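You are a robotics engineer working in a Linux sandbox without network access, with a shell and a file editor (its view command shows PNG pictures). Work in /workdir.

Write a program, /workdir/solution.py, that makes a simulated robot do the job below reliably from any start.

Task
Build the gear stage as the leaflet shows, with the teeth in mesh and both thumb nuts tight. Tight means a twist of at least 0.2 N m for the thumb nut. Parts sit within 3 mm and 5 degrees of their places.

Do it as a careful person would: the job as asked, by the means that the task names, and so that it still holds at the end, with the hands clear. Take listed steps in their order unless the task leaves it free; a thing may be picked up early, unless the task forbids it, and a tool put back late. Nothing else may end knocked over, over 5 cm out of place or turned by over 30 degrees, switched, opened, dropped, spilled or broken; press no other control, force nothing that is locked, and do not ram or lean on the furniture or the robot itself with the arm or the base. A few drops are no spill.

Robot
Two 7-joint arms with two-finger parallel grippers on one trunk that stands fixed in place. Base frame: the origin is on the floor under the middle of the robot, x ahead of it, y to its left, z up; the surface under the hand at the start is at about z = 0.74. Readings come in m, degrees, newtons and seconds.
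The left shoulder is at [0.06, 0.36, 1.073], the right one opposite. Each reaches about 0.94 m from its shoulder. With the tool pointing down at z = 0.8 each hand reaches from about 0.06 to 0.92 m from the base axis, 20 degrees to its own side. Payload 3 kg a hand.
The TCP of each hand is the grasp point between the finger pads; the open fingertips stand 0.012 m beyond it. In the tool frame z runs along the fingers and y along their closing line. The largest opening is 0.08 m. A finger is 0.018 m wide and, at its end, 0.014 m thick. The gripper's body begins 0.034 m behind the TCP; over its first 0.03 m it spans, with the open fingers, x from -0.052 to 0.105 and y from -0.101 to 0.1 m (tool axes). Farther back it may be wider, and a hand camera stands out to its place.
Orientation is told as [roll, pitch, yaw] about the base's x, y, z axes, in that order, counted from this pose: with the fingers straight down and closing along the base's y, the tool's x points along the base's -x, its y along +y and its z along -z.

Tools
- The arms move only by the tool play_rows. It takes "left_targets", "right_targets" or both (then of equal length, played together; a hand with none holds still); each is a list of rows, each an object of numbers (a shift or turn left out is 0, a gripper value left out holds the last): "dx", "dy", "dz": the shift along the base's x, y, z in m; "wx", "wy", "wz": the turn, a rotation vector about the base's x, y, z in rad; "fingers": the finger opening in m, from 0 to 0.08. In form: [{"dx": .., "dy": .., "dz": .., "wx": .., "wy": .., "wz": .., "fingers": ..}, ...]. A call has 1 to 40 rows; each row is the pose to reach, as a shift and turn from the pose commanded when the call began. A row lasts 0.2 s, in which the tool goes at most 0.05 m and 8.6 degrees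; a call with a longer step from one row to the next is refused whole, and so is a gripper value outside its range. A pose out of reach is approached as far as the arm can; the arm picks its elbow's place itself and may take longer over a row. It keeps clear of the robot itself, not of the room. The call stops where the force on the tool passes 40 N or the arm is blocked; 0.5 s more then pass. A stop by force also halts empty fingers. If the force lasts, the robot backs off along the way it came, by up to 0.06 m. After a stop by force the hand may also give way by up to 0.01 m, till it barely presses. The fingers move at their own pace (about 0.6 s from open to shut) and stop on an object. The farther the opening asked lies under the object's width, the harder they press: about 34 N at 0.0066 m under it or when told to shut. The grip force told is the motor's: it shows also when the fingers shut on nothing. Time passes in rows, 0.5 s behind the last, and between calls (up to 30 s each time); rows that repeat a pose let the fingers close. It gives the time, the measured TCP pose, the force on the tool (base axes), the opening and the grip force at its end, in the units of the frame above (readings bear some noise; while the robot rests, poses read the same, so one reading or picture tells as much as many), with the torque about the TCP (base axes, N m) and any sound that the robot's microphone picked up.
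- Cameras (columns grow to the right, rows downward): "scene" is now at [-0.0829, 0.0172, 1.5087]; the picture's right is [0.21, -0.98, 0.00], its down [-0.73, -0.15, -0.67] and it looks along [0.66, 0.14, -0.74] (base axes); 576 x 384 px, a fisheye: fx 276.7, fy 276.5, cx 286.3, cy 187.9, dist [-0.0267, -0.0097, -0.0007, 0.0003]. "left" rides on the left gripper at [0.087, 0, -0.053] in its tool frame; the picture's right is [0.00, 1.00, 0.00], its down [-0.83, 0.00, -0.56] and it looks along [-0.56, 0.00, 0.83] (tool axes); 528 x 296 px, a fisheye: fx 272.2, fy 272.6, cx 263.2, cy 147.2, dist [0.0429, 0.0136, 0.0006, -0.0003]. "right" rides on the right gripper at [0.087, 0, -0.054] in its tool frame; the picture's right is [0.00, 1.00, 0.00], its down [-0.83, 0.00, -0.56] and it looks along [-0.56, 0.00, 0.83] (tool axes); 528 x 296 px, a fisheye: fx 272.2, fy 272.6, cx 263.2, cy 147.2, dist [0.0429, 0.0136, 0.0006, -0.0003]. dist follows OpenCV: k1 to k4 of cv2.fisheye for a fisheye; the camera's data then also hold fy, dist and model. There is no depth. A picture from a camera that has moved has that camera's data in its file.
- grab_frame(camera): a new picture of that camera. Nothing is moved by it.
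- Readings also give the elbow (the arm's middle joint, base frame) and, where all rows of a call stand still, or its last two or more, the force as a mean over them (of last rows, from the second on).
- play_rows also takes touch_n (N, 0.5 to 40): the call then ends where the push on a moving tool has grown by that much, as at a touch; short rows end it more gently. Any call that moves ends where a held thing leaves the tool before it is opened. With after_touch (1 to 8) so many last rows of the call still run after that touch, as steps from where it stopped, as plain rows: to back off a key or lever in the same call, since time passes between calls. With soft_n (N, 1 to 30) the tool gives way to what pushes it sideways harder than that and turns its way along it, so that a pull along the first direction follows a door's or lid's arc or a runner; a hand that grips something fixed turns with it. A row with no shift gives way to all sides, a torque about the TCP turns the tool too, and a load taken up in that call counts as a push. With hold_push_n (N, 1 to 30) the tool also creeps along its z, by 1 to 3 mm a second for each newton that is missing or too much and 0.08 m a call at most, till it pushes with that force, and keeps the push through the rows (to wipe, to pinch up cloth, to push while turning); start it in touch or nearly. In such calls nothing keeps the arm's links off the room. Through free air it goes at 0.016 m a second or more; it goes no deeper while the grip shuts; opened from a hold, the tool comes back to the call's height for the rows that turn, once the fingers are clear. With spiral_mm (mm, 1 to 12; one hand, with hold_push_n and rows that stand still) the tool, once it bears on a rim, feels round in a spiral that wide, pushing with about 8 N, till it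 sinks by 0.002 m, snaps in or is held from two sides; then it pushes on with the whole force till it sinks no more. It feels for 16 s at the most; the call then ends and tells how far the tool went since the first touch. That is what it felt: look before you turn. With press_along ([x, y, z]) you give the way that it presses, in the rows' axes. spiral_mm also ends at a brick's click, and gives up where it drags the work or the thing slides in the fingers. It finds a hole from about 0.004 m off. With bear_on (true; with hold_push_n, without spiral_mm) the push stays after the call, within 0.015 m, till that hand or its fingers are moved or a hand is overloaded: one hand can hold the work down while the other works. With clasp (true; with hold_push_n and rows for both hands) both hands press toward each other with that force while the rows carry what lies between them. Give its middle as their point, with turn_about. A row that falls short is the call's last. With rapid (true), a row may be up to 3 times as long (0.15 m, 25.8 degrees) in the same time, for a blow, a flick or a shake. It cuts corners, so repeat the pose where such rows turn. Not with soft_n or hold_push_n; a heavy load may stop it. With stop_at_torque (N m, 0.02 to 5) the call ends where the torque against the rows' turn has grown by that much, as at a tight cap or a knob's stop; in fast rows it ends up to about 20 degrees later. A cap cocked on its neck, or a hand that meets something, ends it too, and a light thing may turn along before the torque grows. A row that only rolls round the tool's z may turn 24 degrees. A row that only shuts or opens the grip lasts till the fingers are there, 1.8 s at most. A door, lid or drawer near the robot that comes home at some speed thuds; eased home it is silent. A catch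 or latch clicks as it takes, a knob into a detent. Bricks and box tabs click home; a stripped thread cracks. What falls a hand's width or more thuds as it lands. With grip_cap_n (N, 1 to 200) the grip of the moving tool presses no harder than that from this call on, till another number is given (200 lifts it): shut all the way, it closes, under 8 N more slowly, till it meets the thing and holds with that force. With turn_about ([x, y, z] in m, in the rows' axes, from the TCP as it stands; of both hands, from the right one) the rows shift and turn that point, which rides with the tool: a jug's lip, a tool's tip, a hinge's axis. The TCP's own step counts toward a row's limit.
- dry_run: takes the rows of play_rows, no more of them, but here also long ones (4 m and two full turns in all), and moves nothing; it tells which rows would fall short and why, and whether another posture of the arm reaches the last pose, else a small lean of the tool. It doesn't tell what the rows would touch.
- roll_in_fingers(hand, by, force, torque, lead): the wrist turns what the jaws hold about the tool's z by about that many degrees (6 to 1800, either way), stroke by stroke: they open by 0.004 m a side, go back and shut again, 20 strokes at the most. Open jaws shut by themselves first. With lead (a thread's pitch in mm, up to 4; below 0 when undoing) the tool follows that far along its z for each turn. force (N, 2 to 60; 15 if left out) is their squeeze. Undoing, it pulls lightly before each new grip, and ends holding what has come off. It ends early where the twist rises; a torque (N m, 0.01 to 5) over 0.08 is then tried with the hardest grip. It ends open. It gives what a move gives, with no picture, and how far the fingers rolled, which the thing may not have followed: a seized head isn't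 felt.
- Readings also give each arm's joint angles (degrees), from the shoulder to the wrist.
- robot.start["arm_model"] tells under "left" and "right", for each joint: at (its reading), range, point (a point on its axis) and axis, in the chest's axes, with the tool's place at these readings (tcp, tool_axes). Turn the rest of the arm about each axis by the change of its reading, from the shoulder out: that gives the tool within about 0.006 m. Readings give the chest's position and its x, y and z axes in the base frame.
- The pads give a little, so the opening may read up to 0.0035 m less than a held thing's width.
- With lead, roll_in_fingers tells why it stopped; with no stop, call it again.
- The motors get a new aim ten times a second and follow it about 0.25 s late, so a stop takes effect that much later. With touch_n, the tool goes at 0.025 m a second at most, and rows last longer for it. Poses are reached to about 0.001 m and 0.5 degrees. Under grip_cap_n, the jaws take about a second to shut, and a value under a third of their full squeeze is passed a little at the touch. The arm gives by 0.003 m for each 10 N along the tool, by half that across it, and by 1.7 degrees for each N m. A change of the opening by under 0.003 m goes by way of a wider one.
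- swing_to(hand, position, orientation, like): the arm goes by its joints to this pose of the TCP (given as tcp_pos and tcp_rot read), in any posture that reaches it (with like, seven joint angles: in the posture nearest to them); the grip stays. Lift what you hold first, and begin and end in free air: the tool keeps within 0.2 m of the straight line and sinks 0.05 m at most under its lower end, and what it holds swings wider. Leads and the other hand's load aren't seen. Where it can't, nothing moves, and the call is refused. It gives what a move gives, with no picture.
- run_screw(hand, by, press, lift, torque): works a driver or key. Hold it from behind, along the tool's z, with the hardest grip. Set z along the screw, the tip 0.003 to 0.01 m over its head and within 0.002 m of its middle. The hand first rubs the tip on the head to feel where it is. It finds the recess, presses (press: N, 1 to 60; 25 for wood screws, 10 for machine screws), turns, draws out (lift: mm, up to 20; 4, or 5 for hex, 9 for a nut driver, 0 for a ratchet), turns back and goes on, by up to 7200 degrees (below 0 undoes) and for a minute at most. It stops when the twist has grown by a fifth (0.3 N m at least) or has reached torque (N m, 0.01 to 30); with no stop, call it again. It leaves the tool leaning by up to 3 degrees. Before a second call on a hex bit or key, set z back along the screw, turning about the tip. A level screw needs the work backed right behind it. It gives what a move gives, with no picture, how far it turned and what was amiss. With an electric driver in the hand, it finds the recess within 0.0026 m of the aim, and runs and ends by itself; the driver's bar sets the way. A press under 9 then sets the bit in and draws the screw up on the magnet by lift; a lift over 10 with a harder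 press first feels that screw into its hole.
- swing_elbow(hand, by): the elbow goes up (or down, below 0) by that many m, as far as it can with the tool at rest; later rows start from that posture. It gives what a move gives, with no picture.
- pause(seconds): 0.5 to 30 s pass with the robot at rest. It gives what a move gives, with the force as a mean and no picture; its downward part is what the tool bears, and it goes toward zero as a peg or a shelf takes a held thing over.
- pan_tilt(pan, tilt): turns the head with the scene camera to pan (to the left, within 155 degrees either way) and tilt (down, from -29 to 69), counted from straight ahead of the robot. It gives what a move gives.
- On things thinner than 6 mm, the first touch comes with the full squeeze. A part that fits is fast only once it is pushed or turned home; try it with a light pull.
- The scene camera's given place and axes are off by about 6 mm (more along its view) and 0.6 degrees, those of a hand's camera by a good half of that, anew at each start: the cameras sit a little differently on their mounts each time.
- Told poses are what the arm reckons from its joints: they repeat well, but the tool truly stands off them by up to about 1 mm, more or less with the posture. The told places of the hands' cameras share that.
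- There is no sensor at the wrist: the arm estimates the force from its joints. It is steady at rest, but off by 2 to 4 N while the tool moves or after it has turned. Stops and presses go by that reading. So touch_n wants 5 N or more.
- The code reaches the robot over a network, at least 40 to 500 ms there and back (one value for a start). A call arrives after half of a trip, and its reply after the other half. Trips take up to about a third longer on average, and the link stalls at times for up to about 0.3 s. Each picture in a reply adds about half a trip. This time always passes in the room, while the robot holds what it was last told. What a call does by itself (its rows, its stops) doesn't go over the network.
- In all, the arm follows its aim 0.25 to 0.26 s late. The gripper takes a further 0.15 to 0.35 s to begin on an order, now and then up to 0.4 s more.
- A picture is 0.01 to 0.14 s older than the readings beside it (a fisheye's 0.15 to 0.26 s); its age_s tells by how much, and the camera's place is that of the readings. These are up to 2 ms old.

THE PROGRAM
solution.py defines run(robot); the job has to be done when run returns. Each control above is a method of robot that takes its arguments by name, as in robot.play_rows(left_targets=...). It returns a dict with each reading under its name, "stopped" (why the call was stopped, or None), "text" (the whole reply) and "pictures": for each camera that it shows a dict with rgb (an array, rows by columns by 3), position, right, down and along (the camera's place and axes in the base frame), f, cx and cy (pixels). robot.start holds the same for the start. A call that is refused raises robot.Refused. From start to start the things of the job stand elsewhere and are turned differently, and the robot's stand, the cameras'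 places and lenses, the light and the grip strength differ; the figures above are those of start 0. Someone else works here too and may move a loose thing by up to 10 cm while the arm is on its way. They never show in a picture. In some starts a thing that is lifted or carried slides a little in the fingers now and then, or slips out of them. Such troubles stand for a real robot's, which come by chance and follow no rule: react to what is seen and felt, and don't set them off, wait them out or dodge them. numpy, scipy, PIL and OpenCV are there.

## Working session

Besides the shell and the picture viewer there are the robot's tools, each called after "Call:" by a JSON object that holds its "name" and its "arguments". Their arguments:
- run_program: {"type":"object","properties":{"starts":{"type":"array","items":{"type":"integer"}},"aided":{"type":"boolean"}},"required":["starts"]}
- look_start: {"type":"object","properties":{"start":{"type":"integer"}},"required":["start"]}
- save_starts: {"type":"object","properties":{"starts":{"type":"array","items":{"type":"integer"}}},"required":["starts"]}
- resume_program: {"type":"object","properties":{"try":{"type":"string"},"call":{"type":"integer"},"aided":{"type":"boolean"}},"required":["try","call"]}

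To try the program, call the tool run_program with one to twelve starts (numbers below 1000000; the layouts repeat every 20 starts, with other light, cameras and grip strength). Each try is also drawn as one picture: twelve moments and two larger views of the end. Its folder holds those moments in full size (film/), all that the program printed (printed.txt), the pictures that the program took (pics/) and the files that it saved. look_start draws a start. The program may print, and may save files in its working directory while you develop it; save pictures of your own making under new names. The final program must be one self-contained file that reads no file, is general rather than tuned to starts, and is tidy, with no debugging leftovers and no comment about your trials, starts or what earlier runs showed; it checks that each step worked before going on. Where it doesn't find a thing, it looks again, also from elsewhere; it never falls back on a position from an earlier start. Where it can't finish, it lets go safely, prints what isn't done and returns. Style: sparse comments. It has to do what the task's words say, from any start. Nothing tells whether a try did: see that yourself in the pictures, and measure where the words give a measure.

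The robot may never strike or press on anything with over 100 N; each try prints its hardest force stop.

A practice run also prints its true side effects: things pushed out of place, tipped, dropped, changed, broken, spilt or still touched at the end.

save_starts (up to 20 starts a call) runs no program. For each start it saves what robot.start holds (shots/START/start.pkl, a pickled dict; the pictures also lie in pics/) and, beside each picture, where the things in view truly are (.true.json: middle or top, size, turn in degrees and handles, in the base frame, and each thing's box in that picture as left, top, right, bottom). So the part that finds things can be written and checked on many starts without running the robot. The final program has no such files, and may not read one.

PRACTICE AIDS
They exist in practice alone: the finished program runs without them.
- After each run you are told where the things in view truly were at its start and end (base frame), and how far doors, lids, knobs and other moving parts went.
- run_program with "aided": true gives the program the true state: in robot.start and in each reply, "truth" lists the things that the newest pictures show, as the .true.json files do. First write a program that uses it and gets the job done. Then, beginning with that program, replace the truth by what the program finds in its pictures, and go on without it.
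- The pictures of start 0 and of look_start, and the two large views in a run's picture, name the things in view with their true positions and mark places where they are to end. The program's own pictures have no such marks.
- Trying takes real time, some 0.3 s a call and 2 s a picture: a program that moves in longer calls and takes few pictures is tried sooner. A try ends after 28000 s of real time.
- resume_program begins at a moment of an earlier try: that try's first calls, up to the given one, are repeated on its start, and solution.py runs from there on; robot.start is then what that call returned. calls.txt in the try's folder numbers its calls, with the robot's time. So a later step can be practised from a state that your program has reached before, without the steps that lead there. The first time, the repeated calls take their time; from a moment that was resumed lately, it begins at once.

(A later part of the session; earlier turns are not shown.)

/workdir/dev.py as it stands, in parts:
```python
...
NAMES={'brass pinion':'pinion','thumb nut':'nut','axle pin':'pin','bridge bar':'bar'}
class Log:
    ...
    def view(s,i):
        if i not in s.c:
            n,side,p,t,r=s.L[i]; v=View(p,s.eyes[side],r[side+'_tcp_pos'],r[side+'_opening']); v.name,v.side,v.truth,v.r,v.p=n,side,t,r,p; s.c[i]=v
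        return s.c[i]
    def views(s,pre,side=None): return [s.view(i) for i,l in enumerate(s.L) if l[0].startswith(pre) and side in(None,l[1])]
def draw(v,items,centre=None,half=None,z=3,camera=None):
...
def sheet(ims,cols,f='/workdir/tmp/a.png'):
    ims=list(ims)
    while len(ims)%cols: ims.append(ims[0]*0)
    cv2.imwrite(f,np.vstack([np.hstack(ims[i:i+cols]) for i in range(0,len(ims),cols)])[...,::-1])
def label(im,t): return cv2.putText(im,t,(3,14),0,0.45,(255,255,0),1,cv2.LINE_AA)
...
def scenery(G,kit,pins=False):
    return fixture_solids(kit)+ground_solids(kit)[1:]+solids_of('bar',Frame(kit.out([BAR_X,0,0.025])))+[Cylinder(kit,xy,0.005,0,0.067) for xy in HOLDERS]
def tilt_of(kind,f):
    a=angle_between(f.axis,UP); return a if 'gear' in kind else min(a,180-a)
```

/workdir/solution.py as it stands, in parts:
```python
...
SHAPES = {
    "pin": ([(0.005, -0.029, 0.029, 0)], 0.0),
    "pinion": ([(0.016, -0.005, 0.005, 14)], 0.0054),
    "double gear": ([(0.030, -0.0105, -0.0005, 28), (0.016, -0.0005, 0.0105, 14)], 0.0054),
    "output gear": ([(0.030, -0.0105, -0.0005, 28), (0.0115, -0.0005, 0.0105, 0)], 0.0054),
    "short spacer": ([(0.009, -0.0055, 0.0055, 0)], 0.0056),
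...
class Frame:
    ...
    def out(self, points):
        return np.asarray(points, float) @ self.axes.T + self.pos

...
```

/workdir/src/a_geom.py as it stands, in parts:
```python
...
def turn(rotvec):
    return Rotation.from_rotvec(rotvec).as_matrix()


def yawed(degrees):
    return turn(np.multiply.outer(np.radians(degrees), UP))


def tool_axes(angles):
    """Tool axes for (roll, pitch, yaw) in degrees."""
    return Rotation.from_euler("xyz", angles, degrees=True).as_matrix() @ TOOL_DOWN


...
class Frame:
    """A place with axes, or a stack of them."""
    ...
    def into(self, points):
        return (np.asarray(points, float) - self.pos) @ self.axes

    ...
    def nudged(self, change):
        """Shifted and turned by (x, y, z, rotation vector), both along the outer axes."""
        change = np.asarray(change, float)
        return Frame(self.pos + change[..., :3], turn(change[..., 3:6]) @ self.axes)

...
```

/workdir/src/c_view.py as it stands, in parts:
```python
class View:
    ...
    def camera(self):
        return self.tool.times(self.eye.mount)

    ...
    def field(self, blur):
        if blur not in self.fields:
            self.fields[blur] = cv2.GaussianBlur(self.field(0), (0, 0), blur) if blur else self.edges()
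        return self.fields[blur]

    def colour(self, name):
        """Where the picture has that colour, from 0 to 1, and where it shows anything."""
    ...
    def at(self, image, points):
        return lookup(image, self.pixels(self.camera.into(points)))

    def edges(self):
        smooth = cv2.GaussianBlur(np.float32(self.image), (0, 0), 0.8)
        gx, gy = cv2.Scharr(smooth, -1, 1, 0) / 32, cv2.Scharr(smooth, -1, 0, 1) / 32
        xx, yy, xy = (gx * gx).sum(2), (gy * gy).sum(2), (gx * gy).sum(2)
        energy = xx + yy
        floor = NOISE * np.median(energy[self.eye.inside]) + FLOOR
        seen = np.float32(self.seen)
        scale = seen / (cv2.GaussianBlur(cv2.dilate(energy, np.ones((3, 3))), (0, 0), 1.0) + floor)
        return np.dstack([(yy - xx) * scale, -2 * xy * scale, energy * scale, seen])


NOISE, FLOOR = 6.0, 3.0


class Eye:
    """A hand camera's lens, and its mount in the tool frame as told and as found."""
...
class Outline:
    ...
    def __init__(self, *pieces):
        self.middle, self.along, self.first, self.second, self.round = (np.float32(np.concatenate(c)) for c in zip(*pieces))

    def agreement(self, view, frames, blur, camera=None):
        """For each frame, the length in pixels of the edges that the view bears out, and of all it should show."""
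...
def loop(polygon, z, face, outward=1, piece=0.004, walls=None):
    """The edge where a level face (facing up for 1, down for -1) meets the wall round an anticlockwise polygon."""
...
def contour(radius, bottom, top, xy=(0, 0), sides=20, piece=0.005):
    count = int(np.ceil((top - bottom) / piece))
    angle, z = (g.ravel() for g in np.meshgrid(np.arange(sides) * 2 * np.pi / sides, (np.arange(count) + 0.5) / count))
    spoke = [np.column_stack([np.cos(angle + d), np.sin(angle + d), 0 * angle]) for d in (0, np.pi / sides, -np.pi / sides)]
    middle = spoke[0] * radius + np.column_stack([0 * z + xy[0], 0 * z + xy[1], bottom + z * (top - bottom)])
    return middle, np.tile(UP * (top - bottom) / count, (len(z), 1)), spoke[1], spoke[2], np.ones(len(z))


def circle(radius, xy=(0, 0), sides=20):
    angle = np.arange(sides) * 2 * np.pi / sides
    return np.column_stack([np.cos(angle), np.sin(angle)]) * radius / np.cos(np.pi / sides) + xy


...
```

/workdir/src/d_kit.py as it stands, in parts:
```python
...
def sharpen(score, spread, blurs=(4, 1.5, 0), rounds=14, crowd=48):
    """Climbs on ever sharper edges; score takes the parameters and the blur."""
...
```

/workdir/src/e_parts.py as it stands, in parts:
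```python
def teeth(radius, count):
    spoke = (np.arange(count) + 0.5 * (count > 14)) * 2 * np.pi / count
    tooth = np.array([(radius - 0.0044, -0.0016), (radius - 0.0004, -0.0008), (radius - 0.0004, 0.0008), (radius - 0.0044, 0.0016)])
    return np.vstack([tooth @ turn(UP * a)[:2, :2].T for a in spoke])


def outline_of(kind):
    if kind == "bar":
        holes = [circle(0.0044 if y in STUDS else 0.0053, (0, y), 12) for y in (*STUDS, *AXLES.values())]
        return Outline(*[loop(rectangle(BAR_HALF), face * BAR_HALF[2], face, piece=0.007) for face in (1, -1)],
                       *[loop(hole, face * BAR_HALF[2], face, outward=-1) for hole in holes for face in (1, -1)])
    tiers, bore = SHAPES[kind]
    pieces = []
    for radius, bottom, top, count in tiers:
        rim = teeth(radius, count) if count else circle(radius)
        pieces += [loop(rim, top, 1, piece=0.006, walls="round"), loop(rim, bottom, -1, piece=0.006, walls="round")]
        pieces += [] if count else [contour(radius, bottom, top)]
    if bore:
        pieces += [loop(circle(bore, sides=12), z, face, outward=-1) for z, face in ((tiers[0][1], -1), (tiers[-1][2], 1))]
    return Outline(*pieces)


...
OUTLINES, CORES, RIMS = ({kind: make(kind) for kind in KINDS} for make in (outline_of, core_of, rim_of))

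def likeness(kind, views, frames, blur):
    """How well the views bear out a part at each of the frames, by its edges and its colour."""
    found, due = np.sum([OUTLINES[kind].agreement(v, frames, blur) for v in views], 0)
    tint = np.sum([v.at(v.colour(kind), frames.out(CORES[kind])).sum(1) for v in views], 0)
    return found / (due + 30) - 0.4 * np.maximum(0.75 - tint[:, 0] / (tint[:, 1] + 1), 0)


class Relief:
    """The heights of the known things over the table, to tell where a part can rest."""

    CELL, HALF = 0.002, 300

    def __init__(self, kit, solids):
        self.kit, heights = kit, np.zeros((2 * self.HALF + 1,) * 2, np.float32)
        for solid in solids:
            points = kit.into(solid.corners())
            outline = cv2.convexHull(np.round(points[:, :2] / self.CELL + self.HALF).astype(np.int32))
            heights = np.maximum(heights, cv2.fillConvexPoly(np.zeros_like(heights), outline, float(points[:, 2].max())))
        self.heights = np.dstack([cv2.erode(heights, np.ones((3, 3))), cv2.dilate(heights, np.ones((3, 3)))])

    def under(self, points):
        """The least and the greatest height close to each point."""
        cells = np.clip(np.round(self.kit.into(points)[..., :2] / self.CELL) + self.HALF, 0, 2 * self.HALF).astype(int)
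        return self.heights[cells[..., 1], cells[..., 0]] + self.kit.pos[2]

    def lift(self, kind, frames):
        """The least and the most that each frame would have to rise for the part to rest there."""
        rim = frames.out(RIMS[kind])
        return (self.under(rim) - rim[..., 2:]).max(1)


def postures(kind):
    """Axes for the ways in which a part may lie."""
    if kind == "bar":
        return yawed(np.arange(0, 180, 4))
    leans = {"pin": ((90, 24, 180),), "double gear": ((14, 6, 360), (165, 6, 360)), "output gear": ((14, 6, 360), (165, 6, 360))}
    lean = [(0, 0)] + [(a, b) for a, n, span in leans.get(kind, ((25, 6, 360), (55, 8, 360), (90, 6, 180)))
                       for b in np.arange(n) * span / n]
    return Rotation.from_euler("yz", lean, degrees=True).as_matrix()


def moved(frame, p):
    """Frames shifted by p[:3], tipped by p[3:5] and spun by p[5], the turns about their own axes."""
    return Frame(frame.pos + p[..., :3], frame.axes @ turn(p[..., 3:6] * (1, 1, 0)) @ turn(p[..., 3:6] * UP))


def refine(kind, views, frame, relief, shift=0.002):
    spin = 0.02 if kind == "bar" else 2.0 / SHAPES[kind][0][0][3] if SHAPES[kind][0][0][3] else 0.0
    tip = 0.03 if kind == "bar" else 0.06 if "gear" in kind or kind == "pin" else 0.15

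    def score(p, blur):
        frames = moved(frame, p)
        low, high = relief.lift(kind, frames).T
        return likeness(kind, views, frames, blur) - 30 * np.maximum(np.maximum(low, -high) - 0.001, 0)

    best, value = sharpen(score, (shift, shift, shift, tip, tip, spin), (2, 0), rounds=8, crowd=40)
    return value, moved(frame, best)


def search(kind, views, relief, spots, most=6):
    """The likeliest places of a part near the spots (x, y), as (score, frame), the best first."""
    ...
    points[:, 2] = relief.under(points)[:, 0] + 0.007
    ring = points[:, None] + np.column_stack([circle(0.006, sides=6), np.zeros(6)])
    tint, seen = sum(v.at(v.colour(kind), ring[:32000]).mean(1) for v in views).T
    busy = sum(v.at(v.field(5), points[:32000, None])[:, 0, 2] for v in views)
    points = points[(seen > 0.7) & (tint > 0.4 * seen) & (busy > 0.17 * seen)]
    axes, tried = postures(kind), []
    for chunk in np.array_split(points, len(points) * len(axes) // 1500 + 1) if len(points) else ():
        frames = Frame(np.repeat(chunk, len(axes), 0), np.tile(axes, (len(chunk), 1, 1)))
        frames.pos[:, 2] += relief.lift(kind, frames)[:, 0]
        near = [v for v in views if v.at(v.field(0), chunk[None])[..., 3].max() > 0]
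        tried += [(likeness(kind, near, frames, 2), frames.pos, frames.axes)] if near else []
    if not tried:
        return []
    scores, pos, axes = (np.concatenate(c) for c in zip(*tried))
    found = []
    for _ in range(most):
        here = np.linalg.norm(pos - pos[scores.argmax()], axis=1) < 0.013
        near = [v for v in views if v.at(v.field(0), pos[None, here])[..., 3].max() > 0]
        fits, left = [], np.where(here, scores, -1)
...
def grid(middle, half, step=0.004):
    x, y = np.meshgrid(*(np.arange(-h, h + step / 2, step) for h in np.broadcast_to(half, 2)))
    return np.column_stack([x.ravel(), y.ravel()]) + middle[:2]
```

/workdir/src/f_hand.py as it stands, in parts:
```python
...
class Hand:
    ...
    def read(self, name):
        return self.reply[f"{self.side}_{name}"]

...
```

View /workdir/tmp/a.png

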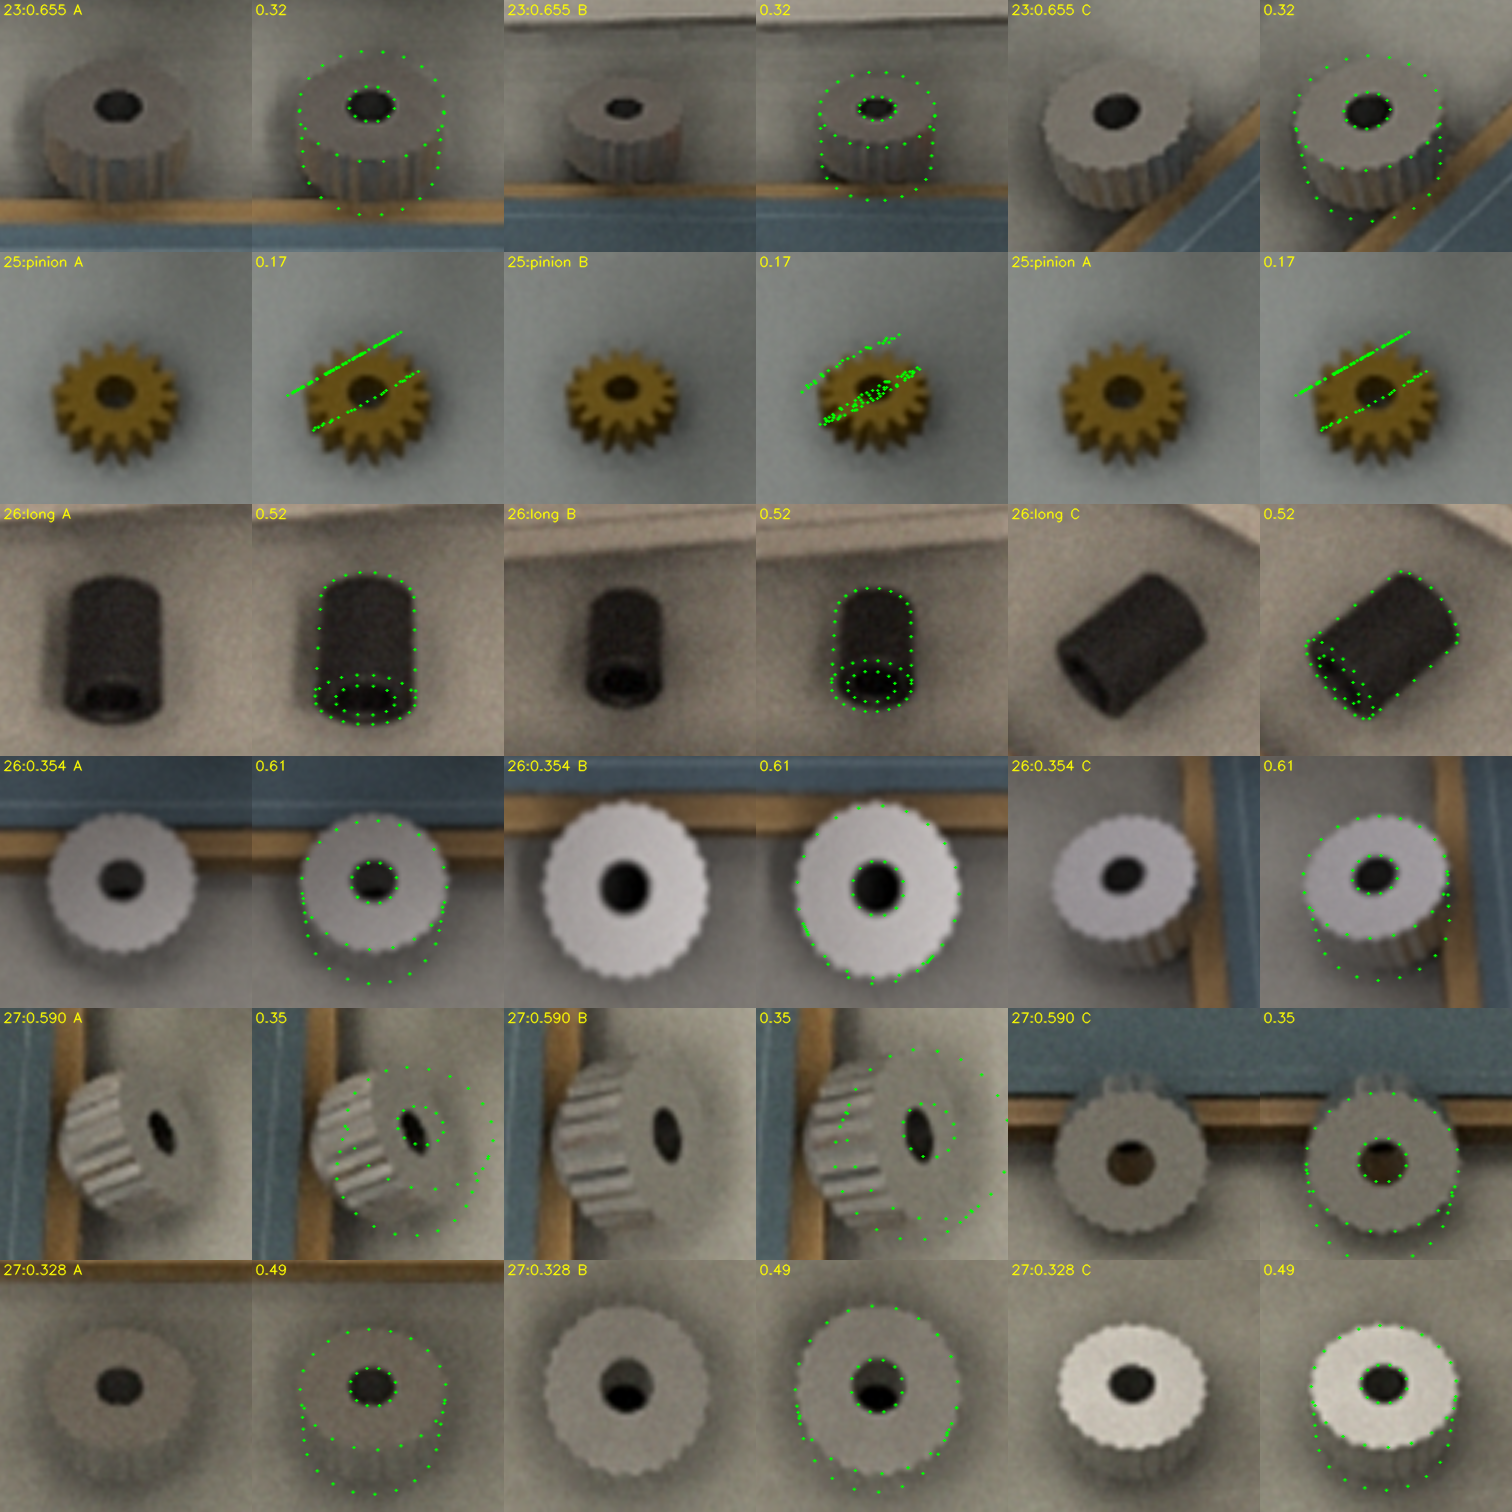

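```bash
cd /workdir && python3 - <<'E'
s=open('src/c_view.py').read()
old=s[s.index('    def edges(self):'):s.index('NOISE, FLOOR =')]
new='''    def edges(self):
        def slopes(blur):
            smooth = cv2.GaussianBlur(np.float32(self.image), (0, 0), blur)
            return cv2.Scharr(smooth, -1, 1, 0) / 32, cv2.Scharr(smooth, -1, 0, 1) / 32

        gx, gy = slopes(0.8)
        xx, yy, xy = (gx * gx).sum(2), (gy * gy).sum(2), (gx * gy).sum(2)
        peak = cv2.GaussianBlur(cv2.dilate(xx + yy, np.ones((3, 3))), (0, 0), 1.0)
        shading = sum((g * g).sum(2) for g in slopes(3.0))
        grain = NOISE * np.median((xx + yy)[self.eye.inside]) + FLOOR
        scale = self.seen * np.clip(1 - SOFT * shading / (peak + 1e-6), 0, 1) / (peak + grain)
        return np.float32(np.dstack([(yy - xx) * scale, -2 * xy * scale, (xx + yy) * scale, self.seen]))


'''
s=s.replace(old,new).replace('NOISE, FLOOR = 6.0, 3.0','NOISE, FLOOR, SOFT = 6.0, 3.0, 1.0')
open('src/c_view.py','w').write(s)
s=open('src/e_parts.py').read()
s=s.replace('''    if bore:
        pieces += [loop(circle(bore, sides=12), z, face, outward=-1) for z, face in ((tiers[0][1], -1), (tiers[-1][2], 1))]
''','''    for z, face in ((tiers[0][1], -1), (tiers[-1][2], 1)) if bore else ():
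        middle, along, *faces = loop(circle(bore, sides=14), z, face, outward=-1)
        pieces.append((middle, along * (3 if kind == "nut" else 1.5), *faces))
    if kind == "nut":
        middle, along, first, second, _ = contour(*tiers[0][:3], sides=16, piece=0.006)
        pieces.append((middle, along * KNURL, first, first, np.zeros(len(middle))))
''')
s=s.replace('def outline_of','KNURL=0.5\ndef outline_of')
old=s[s.index('def likeness'):s.index('class Relief')]
new='''def likeness(kind, views, frames, blur):
    """How well the views bear out a part at each of the frames, by its edges and its colour."""
    found, due = np.sum([OUTLINES[kind].agreement(v, frames, blur) for v in views], 0)
    tints = [v.at(v.colour(kind), frames.out(CORES[kind])).mean(1) for v in views]
    usual = sum(t[:, 1] * v.FOCAL / np.linalg.norm(frames.pos - v.camera.pos, axis=1) for t, v in zip(tints, views))
    tint, seen = sum(tints).T
    return found / np.sqrt((due + 20) * (usual * OUTLINES[kind].length + 20)) - 0.4 * np.maximum(0.75 - tint / (seen + 0.1), 0)


'''
s=s.replace(old,new)
old=s[s.index('    def lift('):s.index('def postures')]
new='''    def settle(self, kind, frames):
        rim = frames.out(RIMS[kind])
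        frames.pos[:, 2] += (self.under(rim)[..., 0] - rim[..., 2]).max(1)

    def unrest(self, kind, frames):
        """How far a part at each frame sinks into something, or lacks support on some side of its middle."""
        rim = frames.out(RIMS[kind])
        gaps = rim[..., 2:] - self.under(rim)
        on_side = (rim - frames.pos[:, None])[..., :2] @ circle(1.0, sides=8).T > -0.003
        return np.maximum(-gaps[..., 0].min(1), np.where(on_side, gaps[..., 1:], 1.0).min(1).max(1))


'''
s=s.replace(old,new)
s=s.replace('''        low, high = relief.lift(kind, frames).T
        return likeness(kind, views, frames, blur) - 30 * np.maximum(np.maximum(low, -high) - 0.001, 0)''','''        return likeness(kind, views, frames, blur) - 20 * np.maximum(relief.unrest(kind, frames) - 0.0012, 0)''')
s=s.replace('''        frames.pos[:, 2] += relief.lift(kind, frames)[:, 0]
        near = [v for v in views if v.at(v.field(0), chunk[None])[..., 3].max() > 0]
        tried += [(likeness(kind, near, frames, 2), frames.pos, frames.axes)] if near else []''','''        relief.settle(kind, frames)
        frames = frames[relief.unrest(kind, frames) < 0.004]
        near = [v for v in views if v.at(v.field(0), chunk[None])[..., 3].max() > 0]
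        tried += [(likeness(kind, near, frames, 2), frames.pos, frames.axes)] if near and len(frames.pos) else []''')
s=s.replace('(2, 0), rounds=8, crowd=40','(1.5, 0), rounds=10, crowd=48')
s=s.replace('((25, 6, 360), (55, 8, 360), (90, 6, 180))','((15, 4, 360), (32, 8, 360), (52, 12, 360), (90, 10, 180))')
open('src/e_parts.py','w').write(s)
s=open('src/c_view.py').read()
s=s.replace('''for c in zip(*pieces))
''','''for c in zip(*pieces))
        self.length = 0.5 * np.linalg.norm(self.along[self.round == 0], axis=1).sum()
''')
open('src/c_view.py','w').write(s)
E
(time python3 evalclose.py AC 20 21 22 23 24 25 26 27 28 29) > /tmp/o1 2>&1 & python3 evalclose.py AC 30 31 32 33 34 35 36 37 38 39 > /tmp/o2 2>&1; wait; cat /tmp/o1 /tmp/o2
```

```text
20 A output gear 0.307 -0.209 r 2 score 0.54 [-0.45  0.25 -1.53] tilt 15/15 
22 A thumb nut 0.456 -0.093 r 2 score 0.32 [-2.4  -0.94  3.71] tilt 53/51 
25 A brass pinion 0.691 0.282 NONE
25 A short spacer 0.482 -0.127 r 2 score 0.47 [-0.35 -0.16  1.69] tilt 5/0 0.2992416134369578
26 A long spacer 0.674 -0.028 l 2 score 0.49 [ 2.25  2.56 -2.15] tilt 89/90 0.3326913526988823
26 A thumb nut 0.354 -0.267 r 2 score 0.49 [-0.6   0.03 -1.27] tilt 5/12 
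27 A short spacer 0.545 0.180 l 2 score 0.39 [ 0.99 -0.8   1.72] tilt 1/0 0.2537228630153634
27 A short spacer 0.523 -0.051 r 2 score 0.55 [ 0.24  0.34 -1.61] tilt 1/0 0.2915427444177948
27 A thumb nut 0.590 -0.308 r 2 score 0.34 [-0.89 -2.71  2.69] tilt 55/53 
27 A thumb nut 0.328 -0.120 r 2 score 0.47 [ 0.1   0.69 -1.75] tilt 1/0 
28 A thumb nut 0.705 -0.059 l 2 score 0.32 [ 1.87 -0.43 -1.32] tilt 3/13 
pinion        9 score [0.37 0.43 0.52] err mean [ 0.1  -0.09 -0.49  0.6 ] sd [0.48 0.23 0.28 0.34] 2nd 0.12 t 0.3 rival 0.0
double gear   10 score [0.37 0.42 0.51] err mean [0.1  0.15 0.3  0.11] sd [0.43 0.48 0.52 0.4 ] 2nd 0.09 t 0.4 rival 0.0
output gear   10 score [0.45 0.46 0.5 ] err mean [-0.11 -0.03 -0.39  0.35] sd [0.32 0.3  0.67 0.28] 2nd 0.0 t 0.4 rival 0.0
short spacer  20 score [0.39 0.45 0.53] err mean [-0.02  0.04 -0.38  2.08] sd [0.49 0.37 0.83 1.07] 2nd 0.24 t 0.3 rival 0.5
long spacer   10 score [0.49 0.51 0.66] err mean [ 0.32  0.08 -0.99  1.11] sd [0.69 0.89 0.47 1.01] 2nd 0.0 t 0.3 rival 0.33
nut           20 score [0.32 0.34 0.49] err mean [-0.03 -0.13 -0.19  0.24] sd [0.77 0.72 1.27 3.04] 2nd 0.3 t 0.6 rival 0.0

real	0m38.967s
user	0m38.575s
sys	0m0.782s
30 A short spacer 0.318 -0.075 l 2 score 0.52 [-0.05  0.22 -1.55] tilt 2/0 0.26486958382413067
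32 A thumb nut 0.304 -0.118 r 2 score 0.38 [-1.06  0.61 -0.43] tilt 4/13 
36 A long spacer 0.393 0.356 l 2 score 0.60 [ 0.58 -1.75 -2.72] tilt 1/0 0.28727356788129077
pinion        10 score [0.45 0.45 0.52] err mean [ 0.    0.14 -0.35  0.55] sd [0.34 0.33 0.43 0.48] 2nd 0.16 t 0.3 rival 0.0
double gear   10 score [0.52 0.53 0.55] err mean [-0.06  0.2  -0.18  0.23] sd [0.33 0.42 0.39 0.25] 2nd 0.0 t 0.4 rival 0.0
output gear   10 score [0.42 0.47 0.5 ] err mean [-0.17  0.17 -0.12  0.34] sd [0.29 0.38 0.74 0.3 ] 2nd 0.0 t 0.4 rival 0.0
short spacer  20 score [0.44 0.49 0.54] err mean [ 0.01  0.13 -0.3   1.71] sd [0.33 0.37 0.52 1.55] 2nd 0.0 t 0.3 rival 0.35
long spacer   9 score [0.58 0.6  0.65] err mean [ 0.11 -0.09 -1.04  0.92] sd [0.3  0.64 0.68 1.08] 2nd 0.19 t 0.3 rival 0.47
nut           20 score [0.32 0.38 0.5 ] err mean [-0.06  0.09 -0.41  0.66] sd [0.42 0.41 0.52 2.37] 2nd 0.23 t 0.5 rival 0.0
```

```bash
cd /workdir && cat > /tmp/t.py <<'E'
import sys; sys.path.insert(0,'/workdir')
from dev import *
for k,key in((36,'long spacer 0.393'),(26,'long spacer 0.674'),(27,'short spacer 0.545'),(27,'nut 0.328'),(26,'nut 0.354'),(32,'nut 0.304'),(28,'nut 0.705'),(23,'nut 0.655')):
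    G=Log(k); idx=[i for i,l in enumerate(G.L) if key in l[0] and l[0][:2] in('A ','B ','C ')]
    vs=[G.view(i) for i in idx]; side=vs[0].side; kit=G.kits[side]
    allv=[(l[2]['position']-np.array(l[4][side+'_tcp_pos'])-tool_axes(l[4][side+'_tcp_rot'])@CAMERA_PLACE) for l in G.L if l[1]==side]; m=np.median(allv,0)
    name=' '.join(vs[0].name.split()[1:-2]); kind=NAMES.get(name,name); xy=np.array(vs[0].name.split()[-2:],float)
    t=[t for t in vs[0].truth if t['name']==name and np.linalg.norm(t['centre'][:2]-xy)<0.002][0]
    print(k,key,t['centre'],t['tilt'],t['foot_top_z'],'rel',kit.into(t['centre'])*1e3)
    for v in vs:
        k2,s=sharpen(lambda p,b:(lambda f,d:f/(d+100))(*KIT_OUTLINE.agreement(v,kit.nudged(p),b)),[.002,.002,.002,0,0,0])
        print('   ',v.name[0],(v.p['position']-v.tool.out(CAMERA_PLACE)-m)*1e3,np.round(v.r[side+'_joint angles']),'kit shift',k2[:3]*1e3,round(s,2))
    rel=Relief(kit,scenery(G,kit))
    for sub in (vs,):
        f=search(kind,sub,rel,grid(xy,0.02,0.003),1)[0][1]
        for it in range(2):
            b,s=sharpen(lambda p,bl:likeness(kind,sub,moved(f,p),bl),[.002,.002,.002,.15,.15,0],(1.5,0),20,96); print('    free',round(s,3),(moved(f,b).pos-t['centre'])*1e3,tilt_of(kind,moved(f,b)),'unrest',rel.unrest(kind,moved(f,b[None]))*1e3,'was',tilt_of(kind,f)); f=moved(f,b)
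E
python3 /tmp/t.py
```

```text
36 long spacer 0.393 [0.393, 0.356, 0.751] 0 [0.74, 0.762] rel [-112.19  236.18   11.  ]
    A [ 0.39  0.04 -0.23] [-50.  -4.  55. 168.  13.  15.  -8.] kit shift [-1.66 -4.19  2.99] 0.5
    B [-0.02  0.04 -0.26] [-57.   0.  57. 159.  -1.  20.   1.] kit shift [ 0.56 -1.04  0.88] 0.53
    C [ 0.08 -0.39 -0.13] [-36.  -3.  38. 168.   7.  15. -94.] kit shift [0.31 0.55 2.32] 0.49
    free 0.525 [ 0.56 -0.59 -1.54] 1.7331034668569205 unrest [1.81] was 1.6784627423174097
    free 0.525 [ 0.56 -0.59 -1.54] 1.6929785578345722 unrest [1.8] was 1.7331034668569205
26 long spacer 0.674 [0.674, -0.028, 0.748] 90 [0.737, 0.76] rel [219.4  103.85   8.  ]
    A [-0.24 -0.03  0.13] [ 19.  50.  18.  81. -18.  52.  42.] kit shift [ 0.4   2.92 -3.46] 0.49
    B [-0.06 -0.2   0.1 ] [ 18.  41.  19.  94. -17.  48.  44.] kit shift [-2.38 -3.86  2.72] 0.49
    C [-0.16 -0.13  0.29] [ 24.  49.  11.  81. -10.  51.  83.] kit shift [-0.21  2.83 -0.55] 0.44
    free 0.489 [ 1.11  1.52 -1.76] 86.5820801767618 unrest [3.5] was 87.74922030473797
    free 0.489 [ 1.1   1.52 -1.74] 86.58497551619121 unrest [3.48] was 86.5820801767618
27 short spacer 0.545 [0.545, 0.18, 0.754] 0 [0.749, 0.76] rel [ 89.86 160.08  14.  ]
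    A [ 0.41 -0.03 -0.16] [ 12.  19.   8. 134.  -6.  27.  25.] kit shift [-2.57 -0.87  0.99] 0.48
    B [0.09 0.   0.08] [ 11.  23.   8. 124.  -6.  34.  22.] kit shift [ 2.72  3.87 -4.03] 0.56
    C [-0.32 -0.2  -0.09] [  0.  20.  19. 134. -14.  28. -60.] kit shift [ 0.03 -1.37  2.13] 0.47
    free 0.443 [-0.59 -0.45 -0.56] 4.7459626018156325 unrest [1.8] was 4.680149066139375
    free 0.443 [-0.6  -0.45 -0.57] 4.801289610785583 unrest [1.81] was 4.7459626018156325
27 nut 0.328 [0.328, -0.12, 0.748] 0 [0.74, 0.756] rel [-126.91 -140.1     8.  ]
    A [ 0.54 -0.61 -0.03] [-32.   2.  72. 163.  -8.  16.  48.] kit shift [-1.14  1.39  1.43] 0.54
    B [-0.55  0.18  0.38] [-35.   7.  68. 156. -18.  22.  50.] kit shift [0.22 0.6  0.73] 0.49
    C [ 0.18 -0.13 -0.2 ] [ -9.   1.  51. 163.  -4.  16. -46.] kit shift [-2.42 -4.44  5.65] 0.49
    free 0.507 [-0.01  0.44 -1.6 ] 1.0418974629235833 unrest [1.83] was 0.02064521405947206
    free 0.507 [-0.02  0.44 -1.6 ] 1.012153634955572 unrest [1.83] was 1.0418974629235833
26 nut 0.354 [0.354, -0.267, 0.75] 12 [0.738, 0.762] rel [-101.34 -136.73   10.  ]
    A [ 0.02 -0.12 -0.14] [ -4.  -6.  25. 172.  11.  14.  10.] kit shift [-4.32 -0.09  3.47] 0.49
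    B [ 0.22 -0.14 -0.12] [ -8.  -3.  24. 164.   4.  19.  12.] kit shift [-1.39  1.43  1.72] 0.51
    C [0.36 0.08 0.19] [ 10.  -6.   9. 172.   4.  14. -75.] kit shift [-0.61 -0.1   0.93] 0.55
    free 0.57 [ 0.24  0.5  -1.31] 12.414451905935868 unrest [5.47] was 4.575014678367259
    free 0.57 [ 0.23  0.49 -1.3 ] 12.403174808959657 unrest [5.47] was 12.414451905935868
32 nut 0.304 [0.304, -0.118, 0.75] 13 [0.738, 0.761] rel [-100.66 -137.8    10.  ]
    A [ 0.81 -0.29 -0.08] [-35.  -9.  88. 164.  30.  18.  24.] kit shift [0.   2.24 2.49] 0.5
    B [-0.18  0.06 -0.17] [-50.  -9.  94. 159.  24.  23.  22.] kit shift [-0.52  1.05  1.11] 0.52
    C [ 0.23 -0.16 -0.34] [ -9.  -3.  56. 166.   7.  16. -50.] kit shift [0.63 1.63 0.4 ] 0.58
    free 0.497 [-0.05 -0.08 -0.09] 10.000781631561711 unrest [5.2] was 3.165640467932406
    free 0.497 [-0.05 -0.08 -0.07] 9.994801315831038 unrest [5.18] was 10.000781631561711
28 nut 0.705 [0.705, -0.059, 0.75] 13 [0.739, 0.761] rel [200.09  21.48  10.  ]
    A [-0.31 -0.03 -0.02] [ 22.  59.  17.  64. -17.  60.  40.] kit shift [-2.5  -0.25  1.48] 0.59
    B [-0.12 -0.01  0.07] [ 20.  49.  20.  81. -18.  53.  44.] kit shift [ 0.28  6.   -1.08] 0.62
    C [ 0.   -0.05 -0.75] [ 15.  62.  30.  63. -30.  62. -45.] kit shift [-0.35  0.39  2.91] 0.43
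    free 0.331 [ 0.22  0.1  -0.51] 11.89295976303193 unrest [4.81] was 3.2232927298515692
    free 0.33 [ 0.22  0.09 -0.51] 11.874713290393014 unrest [4.8] was 11.89295976303193
23 nut 0.655 [0.655, -0.119, 0.75] 13 [0.739, 0.761] rel [199.56   9.88  10.  ]
    A [-0.   -0.02  0.06] [33. 56.  9. 67. -9. 57. 43.] kit shift [ 0.8   4.54 -3.87] 0.65
    B [ 0.02  0.11 -0.18] [34. 47.  9. 82. -9. 52. 46.] kit shift [ 3.28  1.98 -5.32] 0.67
    C [-0.21 -0.25  0.09] [ 29.  57.  16.  66. -15.  58.   0.] kit shift [ 2.3  11.98  4.46] 0.59
    free 0.423 [ 0.98  1.01 -0.79] 11.86168850065648 unrest [5.08] was 12.788633497351139
    free 0.424 [ 0.98  1.03 -0.78] 11.864020239198537 unrest [5.08] was 11.86168850065648
```

```bash
cd /workdir && cat > /tmp/t.py <<'E'
import sys; sys.path.insert(0,'/workdir')
from dev import *
ims=[]
for k in (35,22,36):
    G=Log(k)
    for v in G.views(('A thumb','B thumb','C thumb')):
        xy=np.array(v.name.split()[-2:],float); t=[t for t in v.truth if t['name']=='thumb nut' and np.linalg.norm(t['centre'][:2]-xy)<0.002]
        if t and t[0]['tilt']>30: ims.append(label(draw(v,[],t[0]['centre'],42,3),'%d %s %d'%(k,v.name[0],t[0]['tilt']))); print(k,t[0])
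for k in (23,24,25,27,29,30,32,33):
    G=Log(k)
    for v in G.views('held thumb')[:1]: ims.append(label(draw(v,[],v.tool.out([0,0,0.005]),63,2),'%d held'%k))
sheet(ims[:18],6)
E
python3 /tmp/t.py | uniq
```

```text
35 {'name': 'thumb nut', 'centre': [0.581, -0.415, 0.753], 'size': [0.026, 0.026, 0.016], 'yaw': 17.0, 'tilt': 90, 'foot_top_z': [0.734, 0.771]}
22 {'name': 'thumb nut', 'centre': [0.456, -0.093, 0.752], 'size': [0.026, 0.026, 0.016], 'yaw': -95.0, 'tilt': 51, 'foot_top_z': [0.734, 0.769]}
36 {'name': 'thumb nut', 'centre': [0.483, -0.208, 0.752], 'size': [0.026, 0.026, 0.016], 'yaw': 99.0, 'tilt': 51, 'foot_top_z': [0.736, 0.768]}
```

View /workdir/tmp/a.png

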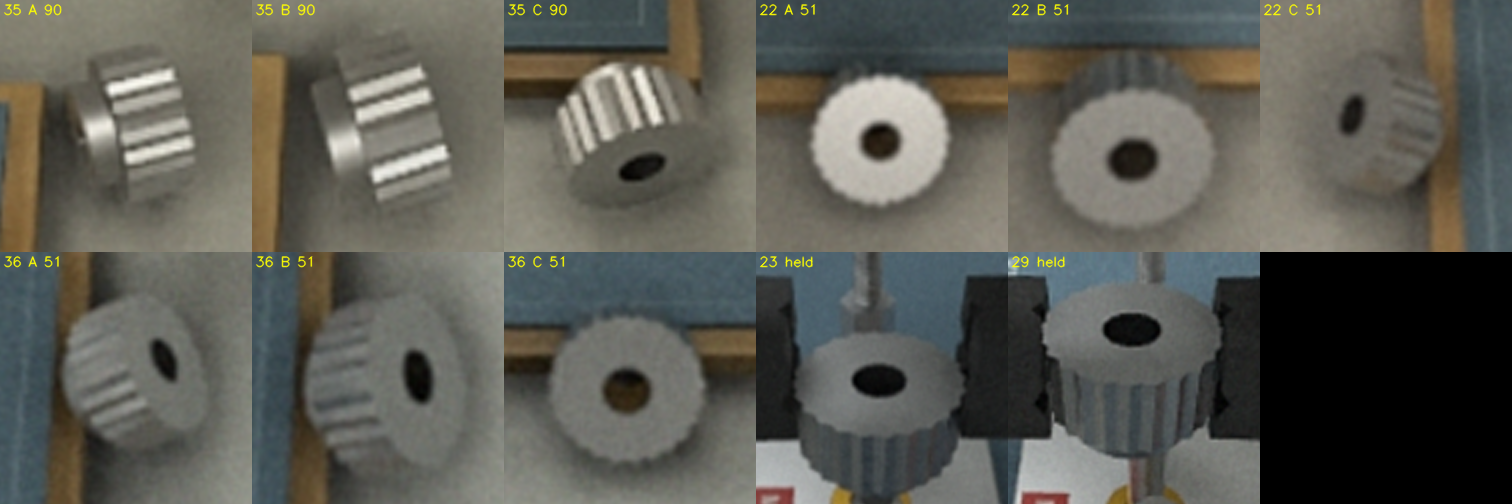

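```bash
cd /workdir
python3 - <<'E'
s=open('/workdir/src/e_parts.py').read()
s=s.replace("contour(*tiers[0][:3], sides=16, piece=0.006)","contour(*tiers[-1][:3], sides=16, piece=0.006)")
s=s.replace('''    for radius, bottom, top, count in tiers:
        rim = teeth(radius, count) if count else circle(radius)
        pieces += [loop(rim, top, 1, piece=0.006, walls="round"), loop(rim, bottom, -1, piece=0.006, walls="round")]
        pieces += [] if count else [contour(radius, bottom, top)]
''','''    widest = max(tiers)
    for radius, bottom, top, count in tiers:
        rim = teeth(radius, count) if count else circle(radius)
        own = [loop(rim, top, 1, piece=0.006, walls="round"), loop(rim, bottom, -1, piece=0.006, walls="round")]
        pieces += own + ([] if count else [contour(radius, bottom, top)])
''')
open('/workdir/src/e_parts.py','w').write(s)
E
cat > /tmp/t.py <<'E'
import sys; sys.path.insert(0,'/workdir')
from dev import *
G=Log(35); vs=G.views(tuple(a+' thumb nut 0.581' for a in 'ABC')); v=vs[1]
F0=Frame([0.581,-0.415,0.753],yawed(-75)@turn([0,np.pi/2,0]))
for r in(7,7.5,8,8.5,9):
  out=[]
  for h in(4,4.5,5,5.5,6):
    SHAPES['nut']=([(r*1e-3,-0.008,-0.008+h*1e-3,0),(0.0128,-0.008+h*1e-3,0.008,0)],0.0041); OUTLINES['nut']=outline_of('nut')
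    b,s=sharpen(lambda p,bl:likeness('nut',vs,moved(F0,p),bl),[.002,.002,.002,.15,.15,0],(1.5,0),10,64); out.append(s)
  print(r,np.array(out)*100,(moved(F0,b).pos-F0.pos)*1e3,moved(F0,b).axis)
SHAPES['nut']=([(0.008,-0.008,-0.003,0),(0.0128,-0.003,0.008,0)],0.0041); OUTLINES['nut']=outline_of('nut')
b,s=sharpen(lambda p,bl:likeness('nut',vs,moved(F0,p),bl),[.002,.002,.002,.15,.15,0],(1.5,0),10,64)
sheet([draw(v,[(OUTLINES['nut'],moved(F0,b))],F0.pos,42,4) for v in vs],3)
E
python3 /tmp/t.py
```

```text
7 [29.28 30.93 30.99 28.01 25.1 ] [ 0.46  0.15 -1.62] [ 0.29 -0.96 -0.01]
7.5 [28.99 30.53 30.64 27.62 24.73] [ 0.52  0.17 -1.62] [ 0.28 -0.96 -0.01]
8 [29.37 30.95 30.7  27.85 25.  ] [ 0.24  0.07 -1.53] [ 0.3  -0.95 -0.  ]
8.5 [30.26 31.86 31.66 28.8  25.91] [ 0.31  0.12 -1.64] [ 0.3  -0.95 -0.  ]
9 [30.37 31.76 31.59 28.81 25.72] [ 0.27  0.11 -1.65] [ 0.3  -0.95  0.  ]
```

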